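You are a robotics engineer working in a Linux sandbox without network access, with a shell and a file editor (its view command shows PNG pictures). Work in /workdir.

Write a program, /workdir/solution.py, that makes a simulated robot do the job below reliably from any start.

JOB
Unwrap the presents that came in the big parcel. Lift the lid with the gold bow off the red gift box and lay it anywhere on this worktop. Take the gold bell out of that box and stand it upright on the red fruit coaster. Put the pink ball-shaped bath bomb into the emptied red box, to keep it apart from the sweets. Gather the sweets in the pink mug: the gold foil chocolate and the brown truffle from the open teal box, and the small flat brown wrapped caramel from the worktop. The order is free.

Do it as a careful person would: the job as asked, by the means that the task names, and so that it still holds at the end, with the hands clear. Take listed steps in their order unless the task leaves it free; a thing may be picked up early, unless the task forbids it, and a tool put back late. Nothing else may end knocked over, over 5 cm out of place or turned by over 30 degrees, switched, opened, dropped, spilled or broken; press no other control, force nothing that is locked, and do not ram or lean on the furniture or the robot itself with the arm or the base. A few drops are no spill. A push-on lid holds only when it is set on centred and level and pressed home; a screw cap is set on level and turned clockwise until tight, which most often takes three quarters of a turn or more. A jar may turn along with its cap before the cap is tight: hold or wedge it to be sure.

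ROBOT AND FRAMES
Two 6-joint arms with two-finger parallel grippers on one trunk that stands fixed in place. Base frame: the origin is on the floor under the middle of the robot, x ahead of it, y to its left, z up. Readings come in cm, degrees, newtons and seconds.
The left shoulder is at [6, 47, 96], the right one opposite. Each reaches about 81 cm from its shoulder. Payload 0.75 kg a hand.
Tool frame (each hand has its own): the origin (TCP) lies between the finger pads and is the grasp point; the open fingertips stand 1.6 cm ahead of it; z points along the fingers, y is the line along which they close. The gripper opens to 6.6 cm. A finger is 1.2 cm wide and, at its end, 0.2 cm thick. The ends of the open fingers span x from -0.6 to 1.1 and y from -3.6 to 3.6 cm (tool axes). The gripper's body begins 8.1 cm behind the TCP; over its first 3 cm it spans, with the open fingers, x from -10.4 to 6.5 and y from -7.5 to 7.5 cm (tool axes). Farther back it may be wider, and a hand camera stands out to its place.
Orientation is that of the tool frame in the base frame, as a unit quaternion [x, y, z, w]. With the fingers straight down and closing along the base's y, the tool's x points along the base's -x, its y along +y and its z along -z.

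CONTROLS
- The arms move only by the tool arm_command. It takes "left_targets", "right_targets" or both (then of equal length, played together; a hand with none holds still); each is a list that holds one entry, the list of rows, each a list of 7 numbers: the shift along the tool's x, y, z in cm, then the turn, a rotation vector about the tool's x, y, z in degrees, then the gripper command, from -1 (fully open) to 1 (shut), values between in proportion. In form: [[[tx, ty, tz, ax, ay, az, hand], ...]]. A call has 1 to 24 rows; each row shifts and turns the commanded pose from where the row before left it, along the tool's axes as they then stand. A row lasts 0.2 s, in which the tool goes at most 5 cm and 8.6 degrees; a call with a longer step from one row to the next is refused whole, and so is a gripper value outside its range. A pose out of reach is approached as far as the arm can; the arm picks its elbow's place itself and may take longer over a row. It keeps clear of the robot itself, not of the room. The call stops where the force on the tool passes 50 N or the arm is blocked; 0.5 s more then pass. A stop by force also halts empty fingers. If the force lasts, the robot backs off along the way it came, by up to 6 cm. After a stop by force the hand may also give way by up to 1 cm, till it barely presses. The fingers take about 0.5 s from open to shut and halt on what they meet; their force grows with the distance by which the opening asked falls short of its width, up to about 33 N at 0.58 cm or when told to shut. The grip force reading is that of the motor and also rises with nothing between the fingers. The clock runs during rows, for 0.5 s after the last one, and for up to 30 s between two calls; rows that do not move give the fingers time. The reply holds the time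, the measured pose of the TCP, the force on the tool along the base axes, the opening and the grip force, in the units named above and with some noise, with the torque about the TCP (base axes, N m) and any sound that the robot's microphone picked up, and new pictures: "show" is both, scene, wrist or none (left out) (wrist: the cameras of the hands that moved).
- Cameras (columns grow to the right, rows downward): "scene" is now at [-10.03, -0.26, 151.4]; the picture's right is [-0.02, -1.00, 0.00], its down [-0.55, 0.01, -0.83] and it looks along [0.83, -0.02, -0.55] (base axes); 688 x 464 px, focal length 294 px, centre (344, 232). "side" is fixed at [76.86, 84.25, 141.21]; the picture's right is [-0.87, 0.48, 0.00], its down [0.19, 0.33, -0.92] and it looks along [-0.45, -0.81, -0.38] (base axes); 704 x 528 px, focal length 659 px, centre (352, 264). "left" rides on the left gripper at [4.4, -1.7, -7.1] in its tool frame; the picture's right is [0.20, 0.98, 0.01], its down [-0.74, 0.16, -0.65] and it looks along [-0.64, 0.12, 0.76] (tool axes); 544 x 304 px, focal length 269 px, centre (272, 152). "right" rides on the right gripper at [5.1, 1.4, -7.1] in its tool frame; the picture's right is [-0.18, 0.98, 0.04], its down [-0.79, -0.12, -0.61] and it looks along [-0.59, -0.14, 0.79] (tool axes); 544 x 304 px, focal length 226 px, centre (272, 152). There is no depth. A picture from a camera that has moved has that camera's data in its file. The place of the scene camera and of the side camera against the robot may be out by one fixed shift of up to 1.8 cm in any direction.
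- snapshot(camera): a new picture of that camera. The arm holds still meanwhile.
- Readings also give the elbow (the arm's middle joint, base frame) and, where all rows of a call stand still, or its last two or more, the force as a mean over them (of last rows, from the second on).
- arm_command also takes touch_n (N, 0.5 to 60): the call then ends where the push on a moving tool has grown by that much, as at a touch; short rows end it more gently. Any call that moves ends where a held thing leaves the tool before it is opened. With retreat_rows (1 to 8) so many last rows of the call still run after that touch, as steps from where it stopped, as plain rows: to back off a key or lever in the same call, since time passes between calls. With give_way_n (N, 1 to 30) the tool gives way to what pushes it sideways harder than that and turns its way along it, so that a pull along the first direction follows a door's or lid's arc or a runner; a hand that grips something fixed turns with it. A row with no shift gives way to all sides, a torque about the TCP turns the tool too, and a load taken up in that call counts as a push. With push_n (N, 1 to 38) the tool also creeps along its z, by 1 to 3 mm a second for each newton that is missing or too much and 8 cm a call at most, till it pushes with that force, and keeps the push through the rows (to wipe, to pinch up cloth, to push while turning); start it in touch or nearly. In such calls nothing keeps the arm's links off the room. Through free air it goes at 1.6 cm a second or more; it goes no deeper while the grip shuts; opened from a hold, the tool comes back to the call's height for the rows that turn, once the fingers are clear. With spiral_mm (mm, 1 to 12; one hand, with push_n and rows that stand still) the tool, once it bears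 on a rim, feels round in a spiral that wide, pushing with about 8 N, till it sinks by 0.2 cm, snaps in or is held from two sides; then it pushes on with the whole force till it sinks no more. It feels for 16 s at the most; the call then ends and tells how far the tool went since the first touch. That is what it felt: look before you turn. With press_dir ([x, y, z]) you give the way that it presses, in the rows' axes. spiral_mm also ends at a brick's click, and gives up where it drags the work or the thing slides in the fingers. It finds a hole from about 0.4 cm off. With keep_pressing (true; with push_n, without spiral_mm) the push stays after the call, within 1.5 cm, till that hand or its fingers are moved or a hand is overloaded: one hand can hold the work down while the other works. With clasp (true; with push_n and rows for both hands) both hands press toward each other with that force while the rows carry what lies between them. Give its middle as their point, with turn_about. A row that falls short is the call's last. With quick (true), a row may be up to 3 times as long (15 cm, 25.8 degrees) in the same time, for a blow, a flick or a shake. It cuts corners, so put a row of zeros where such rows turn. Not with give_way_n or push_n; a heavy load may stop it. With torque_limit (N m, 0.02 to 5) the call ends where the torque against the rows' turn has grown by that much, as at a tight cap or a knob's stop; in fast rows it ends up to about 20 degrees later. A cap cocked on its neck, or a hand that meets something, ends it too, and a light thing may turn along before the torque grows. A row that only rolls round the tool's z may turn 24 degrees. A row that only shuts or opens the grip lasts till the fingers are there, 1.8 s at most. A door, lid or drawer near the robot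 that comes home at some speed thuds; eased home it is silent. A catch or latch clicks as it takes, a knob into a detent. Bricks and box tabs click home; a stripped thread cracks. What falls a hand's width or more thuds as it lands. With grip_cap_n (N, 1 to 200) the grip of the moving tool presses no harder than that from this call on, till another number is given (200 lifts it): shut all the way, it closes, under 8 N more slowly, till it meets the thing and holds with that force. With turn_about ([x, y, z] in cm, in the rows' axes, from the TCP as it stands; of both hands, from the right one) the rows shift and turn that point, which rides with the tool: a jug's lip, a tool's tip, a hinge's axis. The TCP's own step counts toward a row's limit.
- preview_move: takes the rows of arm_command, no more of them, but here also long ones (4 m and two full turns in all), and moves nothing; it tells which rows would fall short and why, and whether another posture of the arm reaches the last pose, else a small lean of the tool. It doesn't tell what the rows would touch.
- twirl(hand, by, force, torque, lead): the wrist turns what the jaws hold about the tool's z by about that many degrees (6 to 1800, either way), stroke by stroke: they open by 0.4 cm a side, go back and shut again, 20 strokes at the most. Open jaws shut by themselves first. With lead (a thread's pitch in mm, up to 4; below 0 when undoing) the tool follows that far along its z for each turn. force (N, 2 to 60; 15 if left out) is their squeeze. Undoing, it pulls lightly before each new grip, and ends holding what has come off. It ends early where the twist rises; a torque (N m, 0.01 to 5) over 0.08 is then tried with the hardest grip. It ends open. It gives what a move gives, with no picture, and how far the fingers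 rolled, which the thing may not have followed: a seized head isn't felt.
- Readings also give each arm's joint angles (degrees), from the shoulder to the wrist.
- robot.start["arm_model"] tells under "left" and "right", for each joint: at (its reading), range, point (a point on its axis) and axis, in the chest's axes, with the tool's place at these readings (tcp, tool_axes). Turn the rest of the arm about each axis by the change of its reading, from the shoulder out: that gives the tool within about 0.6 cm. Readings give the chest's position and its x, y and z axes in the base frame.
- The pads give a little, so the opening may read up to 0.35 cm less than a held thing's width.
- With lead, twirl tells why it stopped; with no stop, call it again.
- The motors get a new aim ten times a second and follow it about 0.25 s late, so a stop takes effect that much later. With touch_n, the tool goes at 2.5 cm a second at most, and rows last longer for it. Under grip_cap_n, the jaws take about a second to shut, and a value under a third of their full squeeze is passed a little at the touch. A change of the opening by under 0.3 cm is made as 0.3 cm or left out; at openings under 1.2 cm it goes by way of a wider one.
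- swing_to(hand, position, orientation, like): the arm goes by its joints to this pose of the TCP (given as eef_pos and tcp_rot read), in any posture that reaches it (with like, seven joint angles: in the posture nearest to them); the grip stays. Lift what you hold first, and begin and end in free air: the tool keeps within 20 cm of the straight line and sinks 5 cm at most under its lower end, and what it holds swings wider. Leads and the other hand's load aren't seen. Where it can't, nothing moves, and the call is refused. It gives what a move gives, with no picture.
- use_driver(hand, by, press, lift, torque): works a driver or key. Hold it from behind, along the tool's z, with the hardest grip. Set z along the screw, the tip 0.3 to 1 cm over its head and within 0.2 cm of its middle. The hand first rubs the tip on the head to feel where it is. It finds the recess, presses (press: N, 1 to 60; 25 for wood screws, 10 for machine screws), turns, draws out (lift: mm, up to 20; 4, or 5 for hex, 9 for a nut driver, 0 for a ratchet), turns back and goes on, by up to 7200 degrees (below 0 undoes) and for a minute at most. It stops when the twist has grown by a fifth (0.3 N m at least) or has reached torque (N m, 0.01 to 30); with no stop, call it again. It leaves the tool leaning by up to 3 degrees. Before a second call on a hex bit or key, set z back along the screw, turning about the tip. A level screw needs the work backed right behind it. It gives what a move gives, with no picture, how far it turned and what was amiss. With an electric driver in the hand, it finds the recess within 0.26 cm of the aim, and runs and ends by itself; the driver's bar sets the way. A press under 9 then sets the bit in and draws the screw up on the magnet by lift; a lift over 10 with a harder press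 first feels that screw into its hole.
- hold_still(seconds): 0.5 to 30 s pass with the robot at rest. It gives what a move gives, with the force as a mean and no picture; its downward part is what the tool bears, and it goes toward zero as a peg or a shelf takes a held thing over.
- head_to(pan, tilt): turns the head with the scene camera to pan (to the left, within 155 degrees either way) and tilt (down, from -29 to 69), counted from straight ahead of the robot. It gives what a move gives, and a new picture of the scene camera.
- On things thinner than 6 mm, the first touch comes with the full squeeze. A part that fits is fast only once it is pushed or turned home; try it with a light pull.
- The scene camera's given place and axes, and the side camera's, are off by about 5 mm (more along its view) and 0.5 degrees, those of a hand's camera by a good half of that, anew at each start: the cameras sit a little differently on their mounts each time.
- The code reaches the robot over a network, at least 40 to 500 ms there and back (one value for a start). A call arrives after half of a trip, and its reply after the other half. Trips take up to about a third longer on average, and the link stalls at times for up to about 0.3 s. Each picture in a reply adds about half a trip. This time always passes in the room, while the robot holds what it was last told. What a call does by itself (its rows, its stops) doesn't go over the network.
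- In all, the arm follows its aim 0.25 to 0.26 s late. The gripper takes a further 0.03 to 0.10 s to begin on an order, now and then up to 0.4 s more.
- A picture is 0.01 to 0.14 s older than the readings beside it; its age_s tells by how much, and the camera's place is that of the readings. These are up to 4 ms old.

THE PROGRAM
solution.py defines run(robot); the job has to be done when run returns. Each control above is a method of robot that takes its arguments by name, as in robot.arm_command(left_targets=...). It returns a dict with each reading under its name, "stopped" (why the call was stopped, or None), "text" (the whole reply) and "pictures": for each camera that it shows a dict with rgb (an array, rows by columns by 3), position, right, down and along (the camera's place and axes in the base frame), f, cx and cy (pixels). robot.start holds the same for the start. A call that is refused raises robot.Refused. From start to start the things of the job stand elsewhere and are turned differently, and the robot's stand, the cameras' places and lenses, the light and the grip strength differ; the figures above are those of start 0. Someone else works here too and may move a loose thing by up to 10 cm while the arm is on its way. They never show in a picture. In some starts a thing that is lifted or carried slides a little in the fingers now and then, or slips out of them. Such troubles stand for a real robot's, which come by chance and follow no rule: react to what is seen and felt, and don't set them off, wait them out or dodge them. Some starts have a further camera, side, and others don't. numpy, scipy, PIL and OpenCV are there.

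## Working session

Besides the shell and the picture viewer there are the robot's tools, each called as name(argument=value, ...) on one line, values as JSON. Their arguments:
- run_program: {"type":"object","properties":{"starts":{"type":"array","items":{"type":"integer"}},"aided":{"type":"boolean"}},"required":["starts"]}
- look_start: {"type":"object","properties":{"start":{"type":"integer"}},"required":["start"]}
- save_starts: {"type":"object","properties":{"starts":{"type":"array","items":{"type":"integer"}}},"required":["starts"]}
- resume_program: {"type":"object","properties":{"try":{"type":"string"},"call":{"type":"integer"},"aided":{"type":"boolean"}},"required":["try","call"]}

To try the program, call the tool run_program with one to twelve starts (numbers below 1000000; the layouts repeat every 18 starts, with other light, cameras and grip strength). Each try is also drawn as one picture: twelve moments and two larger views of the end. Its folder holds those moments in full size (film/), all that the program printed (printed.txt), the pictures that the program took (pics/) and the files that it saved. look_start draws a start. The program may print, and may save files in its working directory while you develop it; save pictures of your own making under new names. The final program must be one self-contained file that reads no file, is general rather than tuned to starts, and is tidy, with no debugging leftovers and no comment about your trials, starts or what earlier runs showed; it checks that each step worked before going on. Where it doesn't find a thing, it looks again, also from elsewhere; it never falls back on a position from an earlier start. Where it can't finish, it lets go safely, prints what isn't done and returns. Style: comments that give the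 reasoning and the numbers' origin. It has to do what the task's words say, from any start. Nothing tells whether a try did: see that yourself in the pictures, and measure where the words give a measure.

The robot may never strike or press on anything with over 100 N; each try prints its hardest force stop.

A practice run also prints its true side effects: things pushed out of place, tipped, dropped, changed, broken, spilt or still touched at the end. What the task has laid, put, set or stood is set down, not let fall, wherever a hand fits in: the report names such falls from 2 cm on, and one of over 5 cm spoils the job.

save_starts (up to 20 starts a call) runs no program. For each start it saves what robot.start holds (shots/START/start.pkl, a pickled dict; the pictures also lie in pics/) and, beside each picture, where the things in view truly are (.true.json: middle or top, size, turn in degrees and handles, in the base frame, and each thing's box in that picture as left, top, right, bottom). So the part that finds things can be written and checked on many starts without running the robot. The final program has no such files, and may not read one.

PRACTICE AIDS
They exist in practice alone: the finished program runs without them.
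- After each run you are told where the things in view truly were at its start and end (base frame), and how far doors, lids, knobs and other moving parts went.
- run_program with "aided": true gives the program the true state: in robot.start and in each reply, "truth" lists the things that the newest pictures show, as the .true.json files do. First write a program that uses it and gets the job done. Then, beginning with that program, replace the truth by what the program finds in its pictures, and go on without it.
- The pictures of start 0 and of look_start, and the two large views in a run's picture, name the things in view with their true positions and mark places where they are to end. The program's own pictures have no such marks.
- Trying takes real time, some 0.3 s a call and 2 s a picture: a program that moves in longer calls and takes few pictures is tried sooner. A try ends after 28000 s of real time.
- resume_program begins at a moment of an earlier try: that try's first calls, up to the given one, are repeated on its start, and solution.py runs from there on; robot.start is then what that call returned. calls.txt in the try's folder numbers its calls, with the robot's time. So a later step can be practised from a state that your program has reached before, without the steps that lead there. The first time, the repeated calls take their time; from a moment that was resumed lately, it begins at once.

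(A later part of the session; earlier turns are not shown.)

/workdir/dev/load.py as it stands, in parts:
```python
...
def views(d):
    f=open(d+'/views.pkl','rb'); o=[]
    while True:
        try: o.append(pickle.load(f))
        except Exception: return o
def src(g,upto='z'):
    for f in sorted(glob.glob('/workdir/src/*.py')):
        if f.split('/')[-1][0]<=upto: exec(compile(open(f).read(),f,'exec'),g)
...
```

run_program(starts=[0,2,3,5,6,7,10,11], aided=true)

```text
start 0: the program ran to its end; ended at 486 s after 275 calls; force stops 0; side effects: none; picture: runs/015_start0/film.png
truly, at the start (base frame, cm): box lid middle [45.7, -4.2, 101.0], turned -82.0 degrees; fruit coaster middle [62.4, 4.2, 91.6], turned 60.0 degrees; wrapped caramel middle [44.5, 35.5, 92.3], turned 161.0 degrees; mug middle [55.1, 23.5, 96.1], turned -103.0 degrees; foil chocolate middle [43.2, 14.6, 92.7], turned -76.0 degrees; chocolate truffle middle [44.4, 10.8, 92.9], turned -76.0 degrees; bath bomb middle [43.9, -38.2, 94.4], turned 148.0 degrees; gift box middle [45.7, -4.2, 96.2], turned -82.0 degrees; front packing tape middle [56.7, -24.9, 99.9], turned -90.0 degrees; mug middle [61.4, 38.8, 96.3], turned -110.0 degrees; gift box middle [43.8, 12.7, 94.5], turned -76.0 degrees
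truly, at the end (base frame, cm): box lid middle [41.9, -22.9, 93.5], turned 179.0 degrees; bell ornament middle [62.0, 4.5, 95.9], turned -36.0 degrees; fruit coaster middle [62.4, 4.2, 91.6], turned 60.0 degrees; wrapped caramel middle [55.4, 25.5, 95.4], turned -80.0 degrees; mug middle [55.1, 23.5, 96.1], turned -103.0 degrees; chocolate truffle middle [56.8, 26.6, 93.2], turned -27.0 degrees; bath bomb middle [45.3, -3.5, 94.9], turned -120.0 degrees; gift box middle [45.8, -4.2, 96.2], turned -81.0 degrees; bag of sugar middle [36.9, -62.0, 98.4], turned -180.0 degrees; front packing tape middle [56.7, -24.9, 99.9], turned -90.0 degrees; mug middle [61.4, 38.8, 96.3], turned -110.0 degrees; wooden star middle [41.7, -75.6, 92.2], turned -90.0 degrees
truly, parts that move: top kitchen chest drawer slides from 0 (shut) to 585 (open) mm: 0 at the start, 0 to 0 on the way, 0 at the end; second kitchen chest drawer slides from 0 (shut) to 585 (open) mm: 0 at the start, 0 to 0 on the way, 0 at the end

start 2: the program ran to its end; ended at 484 s after 290 calls; force stops 0; side effects: none; picture: runs/015_start2/film.png
truly, at the start (base frame, cm): box lid middle [40.3, 3.0, 99.9], turned -76.0 degrees; fruit coaster middle [59.7, 14.1, 90.5], turned 25.0 degrees; wrapped caramel middle [38.0, 46.3, 91.3], turned -3.0 degrees; mug middle [55.2, 28.5, 95.1], turned -2.0 degrees; foil chocolate middle [38.9, 22.9, 91.6], turned -75.0 degrees; chocolate truffle middle [40.2, 19.1, 91.8], turned -75.0 degrees; bath bomb middle [30.3, -34.7, 93.0], turned 89.0 degrees; gift box middle [40.3, 3.0, 95.2], turned -76.0 degrees; gift box middle [39.5, 21.0, 93.4], turned -75.0 degrees; wooden star middle [39.1, -68.4, 91.1], turned -88.0 degrees; front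 packing tape middle [52.7, -17.3, 98.8], turned -88.0 degrees; big parcel middle [68.6, -46.8, 98.8], turned -88.0 degrees; marker pen middle [58.0, 2.7, 91.2], turned -98.0 degrees
truly, at the end (base frame, cm): box lid middle [39.0, -20.1, 92.4], turned 176.0 degrees; bell ornament middle [59.6, 14.4, 94.8], turned -32.0 degrees; fruit coaster middle [59.7, 14.1, 90.5], turned 25.0 degrees; wrapped caramel middle [53.6, 28.3, 94.6], turned 148.0 degrees; mug middle [55.2, 28.5, 95.1], turned -2.0 degrees; chocolate truffle middle [55.0, 29.2, 92.1], turned 21.0 degrees; bath bomb middle [41.9, 1.3, 93.4], turned -69.0 degrees; gift box middle [41.0, 2.2, 95.2], turned -79.0 degrees; mug middle [55.7, 46.5, 95.2], turned -108.0 degrees; wooden star middle [39.1, -68.4, 91.1], turned -88.0 degrees; gift box middle [39.5, 21.0, 93.4], turned -75.0 degrees; front packing tape middle [52.7, -17.3, 98.8], turned -88.0 degrees; big parcel middle [68.6, -46.8, 98.8], turned -88.0 degrees
truly, parts that move: top kitchen chest drawer slides from 0 (shut) to 585 (open) mm: 0 at the start, 0 to 0 on the way, 0 at the end; second kitchen chest drawer slides from 0 (shut) to 585 (open) mm: 0 at the start, 0 to 0 on the way, 0 at the end

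start 3: the program ran to its end; ended at 509 s after 306 calls; force stops 0; side effects: none; picture: runs/015_start3/film.png
truly, at the start (base frame, cm): box lid middle [51.9, 13.5, 100.7], turned -78.0 degrees; fruit coaster middle [68.6, 30.4, 91.3], turned 165.0 degrees; wrapped caramel middle [41.3, 48.7, 92.0], turned -98.0 degrees; mug middle [57.4, 43.8, 95.8], turned -92.0 degrees; foil chocolate middle [47.7, 33.4, 92.4], turned -89.0 degrees; chocolate truffle middle [48.0, 29.4, 92.6], turned -89.0 degrees; bath bomb middle [53.5, -20.2, 94.0], turned 52.0 degrees; gift box middle [51.9, 13.4, 95.9], turned -78.0 degrees; lid middle [52.0, -44.4, 103.1], turned 94.0 degrees; cocoa tin middle [52.0, -44.4, 97.4], turned 94.0 degrees; gift box middle [47.8, 31.4, 94.2], turned -89.0 degrees; wooden star middle [54.8, -57.8, 91.9], turned -84.0 degrees
truly, at the end (base frame, cm): box lid middle [43.1, 48.7, 93.2], turned -5.0 degrees; bell ornament middle [68.4, 30.6, 95.6], turned -5.0 degrees; fruit coaster middle [68.6, 30.5, 91.3], turned 165.0 degrees; wrapped caramel middle [57.7, 45.5, 95.4], turned 173.0 degrees; mug middle [57.4, 43.8, 95.8], turned -92.0 degrees; chocolate truffle middle [56.3, 47.1, 92.9], turned 170.0 degrees; bath bomb middle [51.1, 13.6, 94.5], turned 137.0 degrees; gift box middle [51.8, 13.4, 95.9], turned -78.0 degrees; lid middle [35.7, 67.9, 106.4], turned 42.0 degrees; lid middle [52.0, -44.4, 103.1], turned 94.0 degrees; coffee jar middle [35.7, 67.9, 99.2], turned 42.0 degrees; cocoa tin middle [52.0, -44.4, 97.4], turned 94.0 degrees; tumbler middle [50.3, 60.4, 95.8], turned 152.0 degrees; gift box middle [47.8, 31.3, 94.2], turned -89.0 degrees; wooden star middle [54.8, -57.8, 91.9], turned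 -84.0 degrees; mug middle [62.5, 58.0, 96.0], turned -104.0 degrees
truly, parts that move: top kitchen chest drawer slides from 0 (shut) to 585 (open) mm: 0 at the start, 0 to 0 on the way, 0 at the end
foil chocolate: the foil chocolate is no longer where it was

start 5: the program ran to its end; ended at 497 s after 297 calls; force stops 0; side effects: present red lid was dropped, not set down; box lid was let fall 29 cm into its place; picture: runs/015_start5/film.png
truly, at the start (base frame, cm): box lid middle [44.2, -21.7, 101.3], turned -96.0 degrees; fruit coaster middle [66.7, -5.6, 91.8], turned -17.0 degrees; wrapped caramel middle [52.1, 19.0, 92.6], turned -180.0 degrees; mug middle [53.5, 6.3, 96.4], turned 176.0 degrees; foil chocolate middle [44.4, -1.0, 92.9], turned -79.0 degrees; chocolate truffle middle [45.4, -4.9, 93.2], turned -79.0 degrees; bath bomb middle [36.8, -66.2, 94.4], turned -100.0 degrees; gift box middle [44.2, -21.7, 96.5], turned -96.0 degrees; front packing tape middle [52.5, -42.7, 100.2], turned -97.0 degrees; top packing tape middle [67.5, -44.5, 108.6], turned -97.0 degrees; gift box middle [44.9, -2.9, 94.8], turned -79.0 degrees; marker pen middle [60.7, -23.7, 92.5], turned -107.0 degrees
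truly, at the end (base frame, cm): box lid middle [38.6, -40.3, 93.8], turned -104.0 degrees; bell ornament middle [66.3, -6.0, 96.2], turned 21.0 degrees; fruit coaster middle [66.7, -5.6, 91.8], turned -17.0 degrees; wrapped caramel middle [55.5, 6.5, 95.7], turned -134.0 degrees; mug middle [53.5, 6.3, 96.4], turned 176.0 degrees; foil chocolate middle [56.8, 7.4, 93.3], turned 70.0 degrees; chocolate truffle middle [54.5, 5.0, 93.5], turned -136.0 degrees; bath bomb middle [42.9, -24.8, 94.8], turned -17.0 degrees; gift box middle [43.9, -21.8, 96.5], turned -96.0 degrees; front packing tape middle [52.5, -42.7, 100.2], turned -97.0 degrees; lid middle [28.1, -79.5, 114.8], turned 121.0 degrees; juice carton middle [28.1, -79.5, 103.3], turned 121.0 degrees; top packing tape middle [67.5, -44.5, 108.6], turned -97.0 degrees; brown parcel end middle [67.8, -41.8, 100.2], turned -97.0 degrees
truly, parts that move: top kitchen chest drawer slides from 0 (shut) to 585 (open) mm: 0 at the start, 0 to 0 on the way, 0 at the end; second kitchen chest drawer slides from 0 (shut) to 585 (open) mm: 0 at the start, 0 to 0 on the way, 0 at the end
lid: stopped in row 10 (right hand): the held thing left the tool; the commanded pose is now the measured one

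start 6: the program ran to its end; ended at 502 s after 302 calls; force stops 0; side effects: none; picture: runs/015_start6/film.png
truly, at the start (base frame, cm): box lid middle [47.4, 11.7, 99.6], turned -88.0 degrees; fruit coaster middle [63.5, 21.7, 90.2], turned -87.0 degrees; wrapped caramel middle [41.8, 45.5, 91.0], turned -81.0 degrees; mug middle [52.7, 54.8, 94.8], turned 81.0 degrees; foil chocolate middle [49.2, 33.1, 91.3], turned -92.0 degrees; chocolate truffle middle [49.3, 29.2, 91.5], turned -92.0 degrees; bath bomb middle [41.6, -29.0, 92.7], turned -173.0 degrees; gift box middle [47.4, 11.6, 94.9], turned -88.0 degrees; wooden star middle [35.8, -57.6, 90.9], turned -96.0 degrees; gift box middle [49.2, 31.2, 93.1], turned -92.0 degrees; teaspoon middle [34.7, -72.3, 90.4], turned -96.0 degrees; big parcel middle [68.8, -40.4, 98.5], turned -96.0 degrees
truly, at the end (base frame, cm): box lid middle [42.3, -8.8, 92.1], turned -84.0 degrees; bell ornament middle [63.5, 21.6, 94.6], turned -15.0 degrees; fruit coaster middle [63.5, 21.7, 90.2], turned -87.0 degrees; wrapped caramel middle [52.9, 53.2, 94.4], turned -144.0 degrees; mug middle [52.7, 54.8, 94.8], turned 81.0 degrees; chocolate truffle middle [50.8, 52.5, 91.8], turned -30.0 degrees; bath bomb middle [49.7, 13.5, 93.1], turned -120.0 degrees; gift box middle [47.4, 11.6, 94.9], turned -88.0 degrees; wooden star middle [35.8, -57.6, 90.9], turned -96.0 degrees; gift box middle [49.3, 31.1, 93.1], turned -92.0 degrees; teaspoon middle [34.7, -72.3, 90.4], turned -96.0 degrees; tumbler middle [62.5, 38.8, 94.6], turned 166.0 degrees
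truly, parts that move: glass cupboard light button slides from 0 (shut) to 2 (open) mm: -0 at the start, -0 to -0 on the way, -0 at the end; top kitchen chest drawer slides from 0 (shut) to 585 (open) mm: 0 at the start, 0 to 0 on the way, 0 at the end; second kitchen chest drawer slides from 0 (shut) to 585 (open) mm: 0 at the start, 0 to 0 on the way, 0 at the end

start 7: the program ran to its end; ended at 459 s after 266 calls; force stops 0; side effects: none; picture: runs/015_start7/film.png
truly, at the start (base frame, cm): box lid middle [42.4, 4.6, 100.5], turned -94.0 degrees; fruit coaster middle [66.2, 14.8, 91.1], turned 160.0 degrees; wrapped caramel middle [41.6, 36.2, 91.9], turned -107.0 degrees; mug middle [46.7, 45.4, 95.7], turned 82.0 degrees; foil chocolate middle [43.2, 24.4, 92.2], turned -98.0 degrees; chocolate truffle middle [42.9, 20.4, 92.4], turned -98.0 degrees; bath bomb middle [28.6, -28.1, 94.0], turned -112.0 degrees; gift box middle [42.4, 4.6, 95.8], turned -94.0 degrees; gift box middle [43.1, 22.4, 94.0], turned -98.0 degrees; wooden star middle [32.1, -66.7, 91.7], turned 85.0 degrees; lid middle [64.5, 31.7, 114.0], turned -134.0 degrees; big parcel middle [64.0, -48.8, 99.4], turned -95.0 degrees; front packing tape middle [51.9, -17.6, 99.4], turned -95.0 degrees; juice carton middle [64.5, 31.7, 102.6], turned -134.0 degrees; marker pen middle [59.5, 1.6, 91.8], turned -105.0 degrees
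truly, at the end (base frame, cm): box lid middle [37.9, -14.4, 93.0], turned 173.0 degrees; bell ornament middle [66.1, 14.8, 95.4], turned -5.0 degrees; fruit coaster middle [66.5, 14.7, 91.1], turned 160.0 degrees; wrapped caramel middle [46.1, 43.5, 95.2], turned 50.0 degrees; mug middle [46.7, 45.5, 95.7], turned 82.0 degrees; chocolate truffle middle [47.1, 43.5, 92.7], turned -180.0 degrees; bath bomb middle [42.8, 3.1, 94.3], turned 105.0 degrees; gift box middle [42.4, 4.7, 95.8], turned -94.0 degrees; lid middle [38.3, 63.9, 101.3], turned 17.0 degrees; peanut butter jar middle [38.3, 63.9, 96.4], turned 17.0 degrees; wooden star middle [32.1, -66.7, 91.7], turned 85.0 degrees; lid middle [64.5, 31.7, 114.0], turned -134.0 degrees; gift box middle [42.7, 22.4, 94.0], turned -98.0 degrees; big parcel middle [64.0, -48.8, 99.4], turned -95.0 degrees; mug middle [62.7, 45.3, 95.8], turned -115.0 degrees; juice carton middle [64.5, 31.7, 102.6], turned -134.0 degrees
truly, parts that move: top kitchen chest drawer slides from 0 (shut) to 585 (open) mm: 0 at the start, 0 to 0 on the way, 0 at the end; second kitchen chest drawer slides from 0 (shut) to 585 (open) mm: 0 at the start, 0 to 0 on the way, 0 at the end

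start 10: the program ran to its end; ended at 705 s after 365 calls; force stops 0; side effects: none; picture: runs/015_start10/film.png
truly, at the start (base frame, cm): 
truly, at the end (base frame, cm): 
truly, parts that move: top kitchen chest drawer slides from 0 (shut) to 585 (open) mm: 0 at the start, 0 to 0 on the way, 0 at the end
caramel: stopped in row 7 (left hand): the held thing left the tool; the commanded pose is now the measured one
lid: the fingers missed the lid

start 11: the program ran to its end; ended at 479 s after 271 calls; force stops 0; side effects: none; picture: runs/015_start11/film.png
truly, at the start (base frame, cm): box lid middle [42.3, 9.8, 99.9], turned -101.0 degrees; fruit coaster middle [60.0, 19.8, 90.4], turned -97.0 degrees; wrapped caramel middle [43.1, 50.9, 91.2], turned -168.0 degrees; mug middle [49.7, 34.5, 95.0], turned -94.0 degrees; foil chocolate middle [39.9, 29.1, 91.5], turned -90.0 degrees; chocolate truffle middle [40.2, 25.1, 91.8], turned -90.0 degrees; bath bomb middle [35.3, -21.7, 93.3], turned 78.0 degrees; gift box middle [42.3, 9.8, 95.1], turned -101.0 degrees; gift box middle [40.0, 27.1, 93.4], turned -90.0 degrees; wooden star middle [37.5, -61.2, 91.1], turned -90.0 degrees; teaspoon middle [37.2, -75.9, 90.6], turned -90.0 degrees; big parcel middle [67.7, -40.6, 98.7], turned -90.0 degrees; tumbler middle [33.7, 63.9, 94.8], turned -98.0 degrees; marker pen middle [58.7, 9.3, 91.1], turned -100.0 degrees; tumbler middle [66.4, 36.0, 94.8], turned -50.0 degrees; mug middle [57.9, 53.1, 95.2], turned -110.0 degrees
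truly, at the end (base frame, cm): box lid middle [35.8, 43.3, 92.4], turned 83.0 degrees; bell ornament middle [60.0, 19.8, 94.8], turned -41.0 degrees; fruit coaster middle [60.0, 19.8, 90.4], turned -97.0 degrees; wrapped caramel middle [49.5, 36.4, 94.6], turned 7.0 degrees; mug middle [49.7, 34.5, 95.0], turned -94.0 degrees; chocolate truffle middle [49.2, 35.1, 92.1], turned 114.0 degrees; bath bomb middle [42.5, 9.3, 93.8], turned 175.0 degrees; gift box middle [42.3, 9.8, 95.1], turned -101.0 degrees; tumbler middle [33.7, 63.9, 94.8], turned -98.0 degrees; wooden star middle [37.5, -61.2, 91.1], turned -90.0 degrees; gift box middle [39.8, 27.1, 93.4], turned -90.0 degrees; mug middle [57.9, 53.1, 95.2], turned -110.0 degrees; big parcel middle [67.7, -40.6, 98.7], turned -90.0 degrees; teaspoon middle [37.2, -75.9, 90.6], turned -90.0 degrees
truly, parts that move: top kitchen chest drawer slides from 0 (shut) to 585 (open) mm: 0 at the start, 0 to 0 on the way, 0 at the end; second kitchen chest drawer slides from 0 (shut) to 585 (open) mm: 0 at the start, 0 to 0 on the way, 0 at the end
```

```bash
cd /workdir; mkdir -p bak/015; cp src/* bak/015; grep -A22 "ERRAND lid" runs/015_start5/out.txt | cut -c1-180; grep -h -E "size|shed|PLAN bomb|PLAN into_red|shut [56]" runs/015*/out.txt | cut -c1-140; grep -B3 -A10 PRINT runs/015_start10/out.txt | cut -c1-150
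```

```text
139 ERRAND lid
140 view53 s all: GIFT0 TEAL0 MUG0 COAS0 BATH0 
145 view54 r gift: GIFT0 TEAL0 mug- COAS2 gift[-0.44 -0.52  0.12]
145 PLAN lid_grips right [ 0.3 -0.   0.5] cost 0.06 p [ 43.8 -21.8 103.8] q [ 34  19  68   0  92 -56] 
147 view55 r gift: GIFT0 TEAL0 MUG0 gift[-0.38 -0.52  0.13]
151   approach True (0,-1,1)(0,-1,-1) off [0.05 0.05 4.56]
152 view56 r gift: GIFT0 TEAL0 mug-,- gift[-0.38 -0.52  0.15]
154   approach True (0,-1,1)(0,1,0) off [-0.04 -0.11  2.02]
155 view57 r gift: GIFT0 TEAL0 mug- gift[-0.37 -0.51  0.15]
158   approach True (1,0,-1)(-1,0,-2)(0,0,2) off [ 0.04 -0.03 -0.23]
160   shut 1.57 16.60
161 view58 shut
162 PLAN onto_worktop right [ 37.8 -41.4 -98.1] cost 2.73 p [ 37.8 -41.8  95.9] q [  9  -4 114   0  70 101] 
164 STOPPED stopped in row 10 (right hand): the held thing left the tool; the commanded pose is now the measured one
164 SOUND heard: thud
164 PRINT lid: stopped in row 10 (right hand): the held thing left the tool; the commanded pose is now the measured one
165 view59 letgo
166   let go 0.00 2.00
167 view60 s all: RED 0 LID6 TEAL0 MUG0 COAS0 BATH0 
170 view61 r lid: red - LID1 BATH0 lid[-0.55 -0.46  0.16]
170 PLAN lid_grips right [-4.1 -0.   0.9] cost 0.62 p [ 40.8 -37.4  96.1] q [ 18   3 105  -4  71 -89] 
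172 view62 r lid: RED 1 LID0 lid[-0.56 -0.38  0.12]
176   approach True (1,0,-1)(0,-1,0) off [-0.06  0.37  4.52]
224 PLAN bomb_grips right [ 72.7   0.6 -34.9] cost 0.76 p [ 43.2 -37.3  94.9] q [ 26  -5 125 -38  39 -21] 
224   size [6.71 5.96]
239   shut 6.33 10.00
241 PLAN into_red_box right [-171.7  -17.2   -5.4   -0.7    0.4    0.9] cost 14.62 p [44.1 -3.7 96.1] q [  51   35   59   -8   70 -134] red 
262   shed 0.29 0.04 (-1,-3,-3)
270 PLAN bomb_grips right [128.6  -0.6  -0. ] cost 0.10 p [ 52.1 -30.2  93.4] q [  20   29   73   -1   78 -108] 
270   size [5.87 5.55]
285   shut 5.52 10.40
299   shed 0.74 0.27 (-1,-1,-4)
310 PLAN bomb_grips left [-42.8  43.5  -0.2] cost 2.48 p [46.7 -8.7 93.6] q [-57  47  52  14  40 -21] red box:1.7
310   size [5.89 5.71]
326   shut 5.58 11.30
328 PLAN into_red_box left [180.  -28.9  -1.9   1.4  -0.1   0.7] cost 15.73 p [55.2  9.5 94.1] q [-44  43  51  23  67 131] red box:0.1
356   shed -0.11 0.38 -0.02 0.43 0.36 0.32 (-1,-2,0)(-4,1,-18)(-4,-2,-10)(0,-1,0)(-2,1,-19)(-1,2,-11)(-1,-1,-1)
223 PLAN bomb_grips left [-45.5  50.  -35. ] cost 3.69 p [ 35.1 -21.1  93.9] q [-66  53  47 -12  23 -28] 
223   size [6.73 6.04]
240   shut 6.30 9.80
242 PLAN into_red_box left [79.8  1.9 -0.9  0.  -0.4  0. ] cost 10.11 p [41.9 10.1 94.2] q [ -47   34   62    2   84 -127] red box:0.1
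263   shed 0.82 0.28 (0,0,0)
230 PLAN bomb_grips right [66.   0.2 24.2] cost 0.10 p [ 30.7 -34.2  93.7] q [ 16   2 116  16  82 -55] 
230   size [6.35 5.32]
245   shut 5.84 10.40
247 PLAN into_red_box right [-77.5  -8.4  10.    1.7  -1.8   0.7] cost 17.00 p [41.5  0.9 94.8] q [ 53  44  44   0  79 130] red box:0.0
274   shed 0.05 0.47 0.09 0.30 0.05 0.02 (-1,-2,-1)(-1,-2,-12)(0,-2,-4)(-1,-2,-5)(-4,-1,-19)(-5,0,-11)(0,-3,0)
225 PLAN bomb_grips right [105.    0.2 -33.6] cost 0.77 p [ 51.9 -20.2  94.7] q [ 34  18  95 -17  37 -60] 
225   size [6.58 5.88]
240   shut 6.22 10.00
255   shed -0.27 -0.38 (0,-1,-4)
262 PLAN bomb_grips left [-118.8   -0.3   33.9] cost 1.42 p [40.2  7.5 94.6] q [-55  17  96  24  38  49] red box:1.9
262   size [6.77 5.89]
277   shut 6.31 9.50
279 PLAN into_red_box left [-75.9   5.2  -2.4  -0.5   1.4   0.9] cost 11.25 p [50.6 14.2 96. ] q [-34  42  44  -5  91  41] red box:0.3
301   shed 0.29 0.00 (0,-1,-2)
253 PLAN bomb_grips right [ 42.   -0.1 -29.2] cost 5.28 p [ 36.  -66.   95.2] q [-26 -12 129 -18  36 -56] 
253   size [6.68 5.48]
268   shut 6.20 12.60
270 PLAN into_red_box right [128.7  -9.5   8.   -0.1  -1.8   1. ] cost 11.49 p [ 43.4 -23.6  96.5] q [ 36  23  78 -10  87 -92] red box:0.2
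292   shed -0.29 -0.33 (1,1,0)
222 PLAN bomb_grips right [ 50.2   0.1 -28.3] cost 6.24 p [ 42.4 -28.5  93.5] q [ 40  10 106 -32  62   5] 
222   size [6.81 5.35]
237   shut 6.32 9.70
253   shed 0.26 0.11 (0,-1,-3)
260 PLAN bomb_grips left [-142.6   -0.3   27.4] cost 9.69 p [36.7  6.6 93.4] q [-53  16  98   1  39  89] red box:1.2
260   size [6.96 5.21]
275   shut 6.12 9.60
277 PLAN into_red_box left [-178.1   -8.5   -2.     1.9    0.3    0.5] cost 12.01 p [49.4 12.1 94.3] q [-41  40  51   7  83 136] red box:0.1
297   shed 0.68 0.27 (-1,0,0)
222 PLAN bomb_grips right [ 69.3  -0.3 -18.2] cost 0.10 p [ 28.7 -27.6  94.6] q [ 52 -10 126 -20  61  -8] 
222   size [6.24 5.98]
237   shut 5.84 9.50
239 PLAN into_red_box right [-97.7 -25.2   6.    0.9  -0.4   0.2] cost 15.50 p [43.6  3.8 94.9] q [ 51  43  48   9  64 145] red box:0.0
258   shed 0.51 0.13 (0,-2,0)
118   shut 2.70 5.90
119 view49 shut
120 STOPPED stopped in row 7 (left hand): the held thing left the tool; the commanded pose is now the measured one
120 PRINT caramel: stopped in row 7 (left hand): the held thing left the tool; the commanded pose is now the measured one
121 view50 letgo
122   let go 0.68 2.01
124 view51 s all: GIFT0 TEAL0 MUG0 BATH0 
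128 view52 l mug: MUG0 COAS0 
130 view53 l cara: mug-,- CARA2 
130 PLAN caramel_grips left [32.   1.3  0. ] cost 0.80 p [53.1 50.8 92. ] q [  5  10 111   0  27   1] 
132 view54 l cara: CARA0 
136   approach True (0,1,0)(0,-1,0) off [-2.38 -0.15  3.86]
137 view55 l cara: CARA0 
139   approach True (-1,0,-2)(1,-1,1) off [-1.12 -0.01  1.58]
--
179   approach True (0,0,4)(-1,0,-4) off [ 0.1  -0.01  0.41]
181   shut 0.00 24.40
182 view66 shut
183 PRINT lid: the fingers missed the lid
185 view67 s all: GIFT0 TEAL0 MUG0 BATH0 
188 view68 l gift: GIFT0 TEAL0 
188 PLAN lid_grips left [38.6  0.   0.8] cost 1.46 p [ 54.5   9.7 101.9] q [-28  37  51 -32  69  57] 
190 view69 l gift: GIFT0 COAS0 BATH0 
194   approach True (0,0,-2)(0,-1,0) off [-0.5   2.9   3.53]
195 view70 l gift: GIFT0 
197   approach True (1,0,-1)(1,0,0) off [-0.34  1.2   1.51]
198 view71 l gift: GIFT0 BATH0 
201   approach True (0,-1,1)(0,0,-1)(0,0,0) off [ 0.04 -0.02 -0.01]
203   shut 1.52 16.80
```

```bash
cd /workdir && for d in runs/015*; do echo $d $(sed -n '/ERRAND lid/,/ERRAND bell/p' $d/out.txt | grep -E "PLAN lid|  shut|let go" | cut -c5-42 | tr -s ' ' | tr '\n' ' '); done; python - <<'E'
import sys; sys.path.insert(0,'dev')
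from load import *
import cv2,numpy as np
src(globals())
ims=[]
for r,ns in(('015_start5',(56,58)),('015_start10',(65,66)),('010_start0',(63,68,69)),('015_start5',(61,))):
    V={d['n']:d for d in views('runs/'+r)}
    for n in ns:
        im=V[n]['view']['rgb'][::-1,::-1,::-1][104:304,150:400]; ims.append(cv2.resize((255*(im/255.)**.7).astype(np.uint8),None,fx=1.5,fy=1.5,interpolation=cv2.INTER_CUBIC))
cv2.imwrite('/tmp/m.png',np.vstack([np.hstack(ims[:4]),np.hstack(ims[4:])]))
E
```

```text
runs/015_start0 PLAN lid_grips right [38. -0. 0.3] shut 1.29 15.70 let go 1.29 3.29
runs/015_start10 PLAN lid_grips left [38.8 0. 0.6] c shut 0.00 24.40 PLAN lid_grips left [38.6 0. 0.8] c shut 1.52 16.80 let go 1.52 3.53
runs/015_start11 PLAN lid_grips left [-7.9 0. 0.4] c shut 1.57 16.30 let go 1.57 3.57
runs/015_start2 PLAN lid_grips right [43.4 -0.1 0. ] shut 1.54 16.30 let go 1.54 3.52
runs/015_start3 PLAN lid_grips left [22.1 -0. 0.2] c shut 1.51 15.70 let go 1.51 3.50
runs/015_start5 PLAN lid_grips right [ 0.3 -0. 0.5] shut 1.57 16.60 let go 0.00 2.00 PLAN lid_grips right [-4.1 -0. 0.9] shut 1.57 16.90 let go 1.55 3.53
runs/015_start6 PLAN lid_grips left [38. 0. 0.7] c shut 1.52 15.90 let go 1.52 3.52
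runs/015_start7 PLAN lid_grips right [42.9 -0. 0.1] shut 1.50 14.90 let go 1.33 3.33
```

View /tmp/m.png

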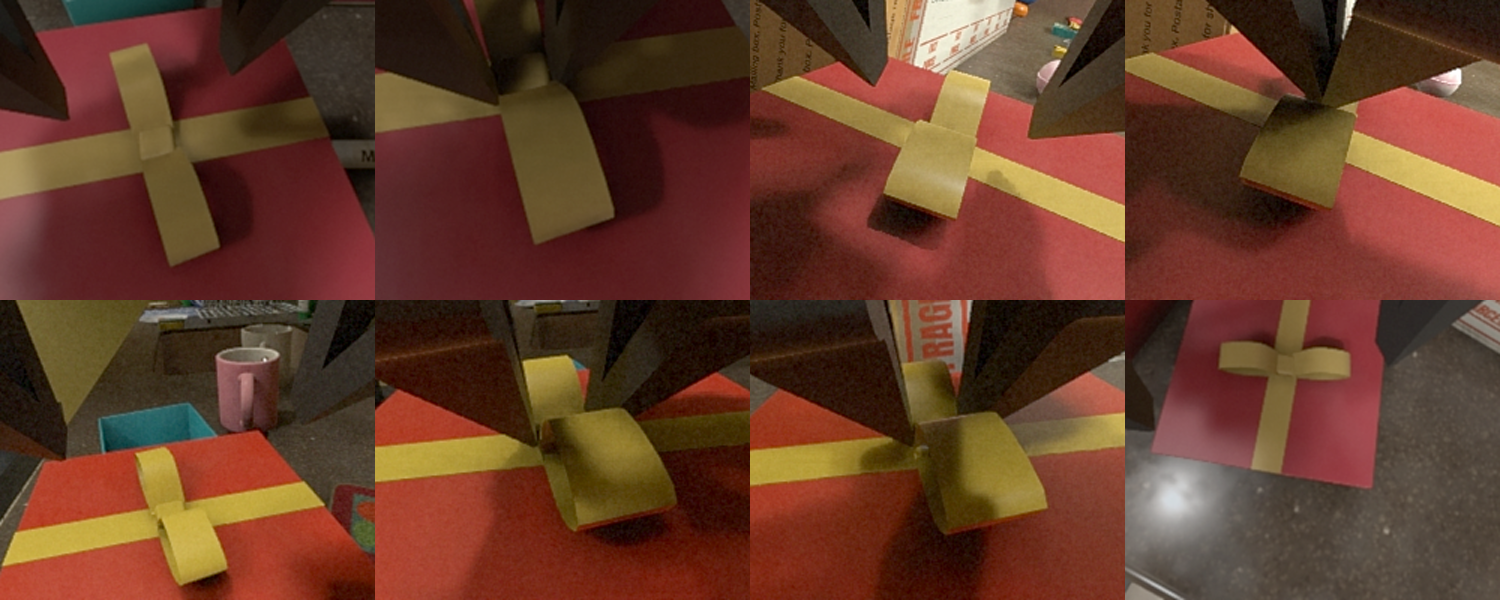

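```bash
cd /workdir && wc -l src/*.py dev/*.py && cat dev/build.sh dev/resume.sh dev/ed.py
```

```text
   104 src/a_kin.py
   113 src/b_shapes.py
   320 src/c_vision.py
   374 src/d_world.py
   197 src/e_arm.py
   188 src/f_plan.py
   354 src/g_job.py
    34 dev/e1.py
    37 dev/e2.py
    27 dev/e3.py
    18 dev/e4.py
    35 dev/e5.py
     6 dev/ed.py
    26 dev/kin.py
    21 dev/load.py
    15 dev/mask.py
    12 dev/mont.py
    54 dev/off1.py
    15 dev/off2.py
    25 dev/off3.py
    28 dev/off4.py
    23 dev/off5.py
    20 dev/off6.py
    58 dev/pnp.py
   116 dev/rec.py
    28 dev/reg.py
    48 dev/xlib.py
  2296 total
#!/bin/bash
# build.sh [peek|log|final]
cd /workdir; cat src/*.py > solution.py
if [ "$1" != final ]; then if [ "$1" = peek ]; then echo "PEEK=1" >> solution.py; else echo "PEEK=0" >> solution.py; fi; cat dev/rec.py >> solution.py; fi
[ -n "$2" ] && cat $2 >> solution.py
python -c "compile(open('solution.py').read(),'s','exec')"
#!/bin/bash
cd /workdir; dev/build.sh ${2:-peek} $3; echo "STATE='$(base64 -w0 $1)'" >> solution.py; ls -la solution.py
def sub(f,a,b,n=1):
    f='/workdir/'+(f if '/' in f else [x for x in __import__('glob').glob('src/'+f+'_*.py',root_dir='/workdir')][0]); s=open(f).read()
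    assert s.count(a)==n,(f,s.count(a),a[:80]); open(f,'w').write(s.replace(a,b))
def between(f,a,b,new):
    f='/workdir/'+(f if '/' in f else [x for x in __import__('glob').glob('src/'+f+'_*.py',root_dir='/workdir')][0]); s=open(f).read()
    assert s.count(a)==1,(f,s.count(a),a); i=s.index(a); j=s.index(b,i+1) if b else len(s); open(f,'w').write(s[:i]+new+s[j:])
```

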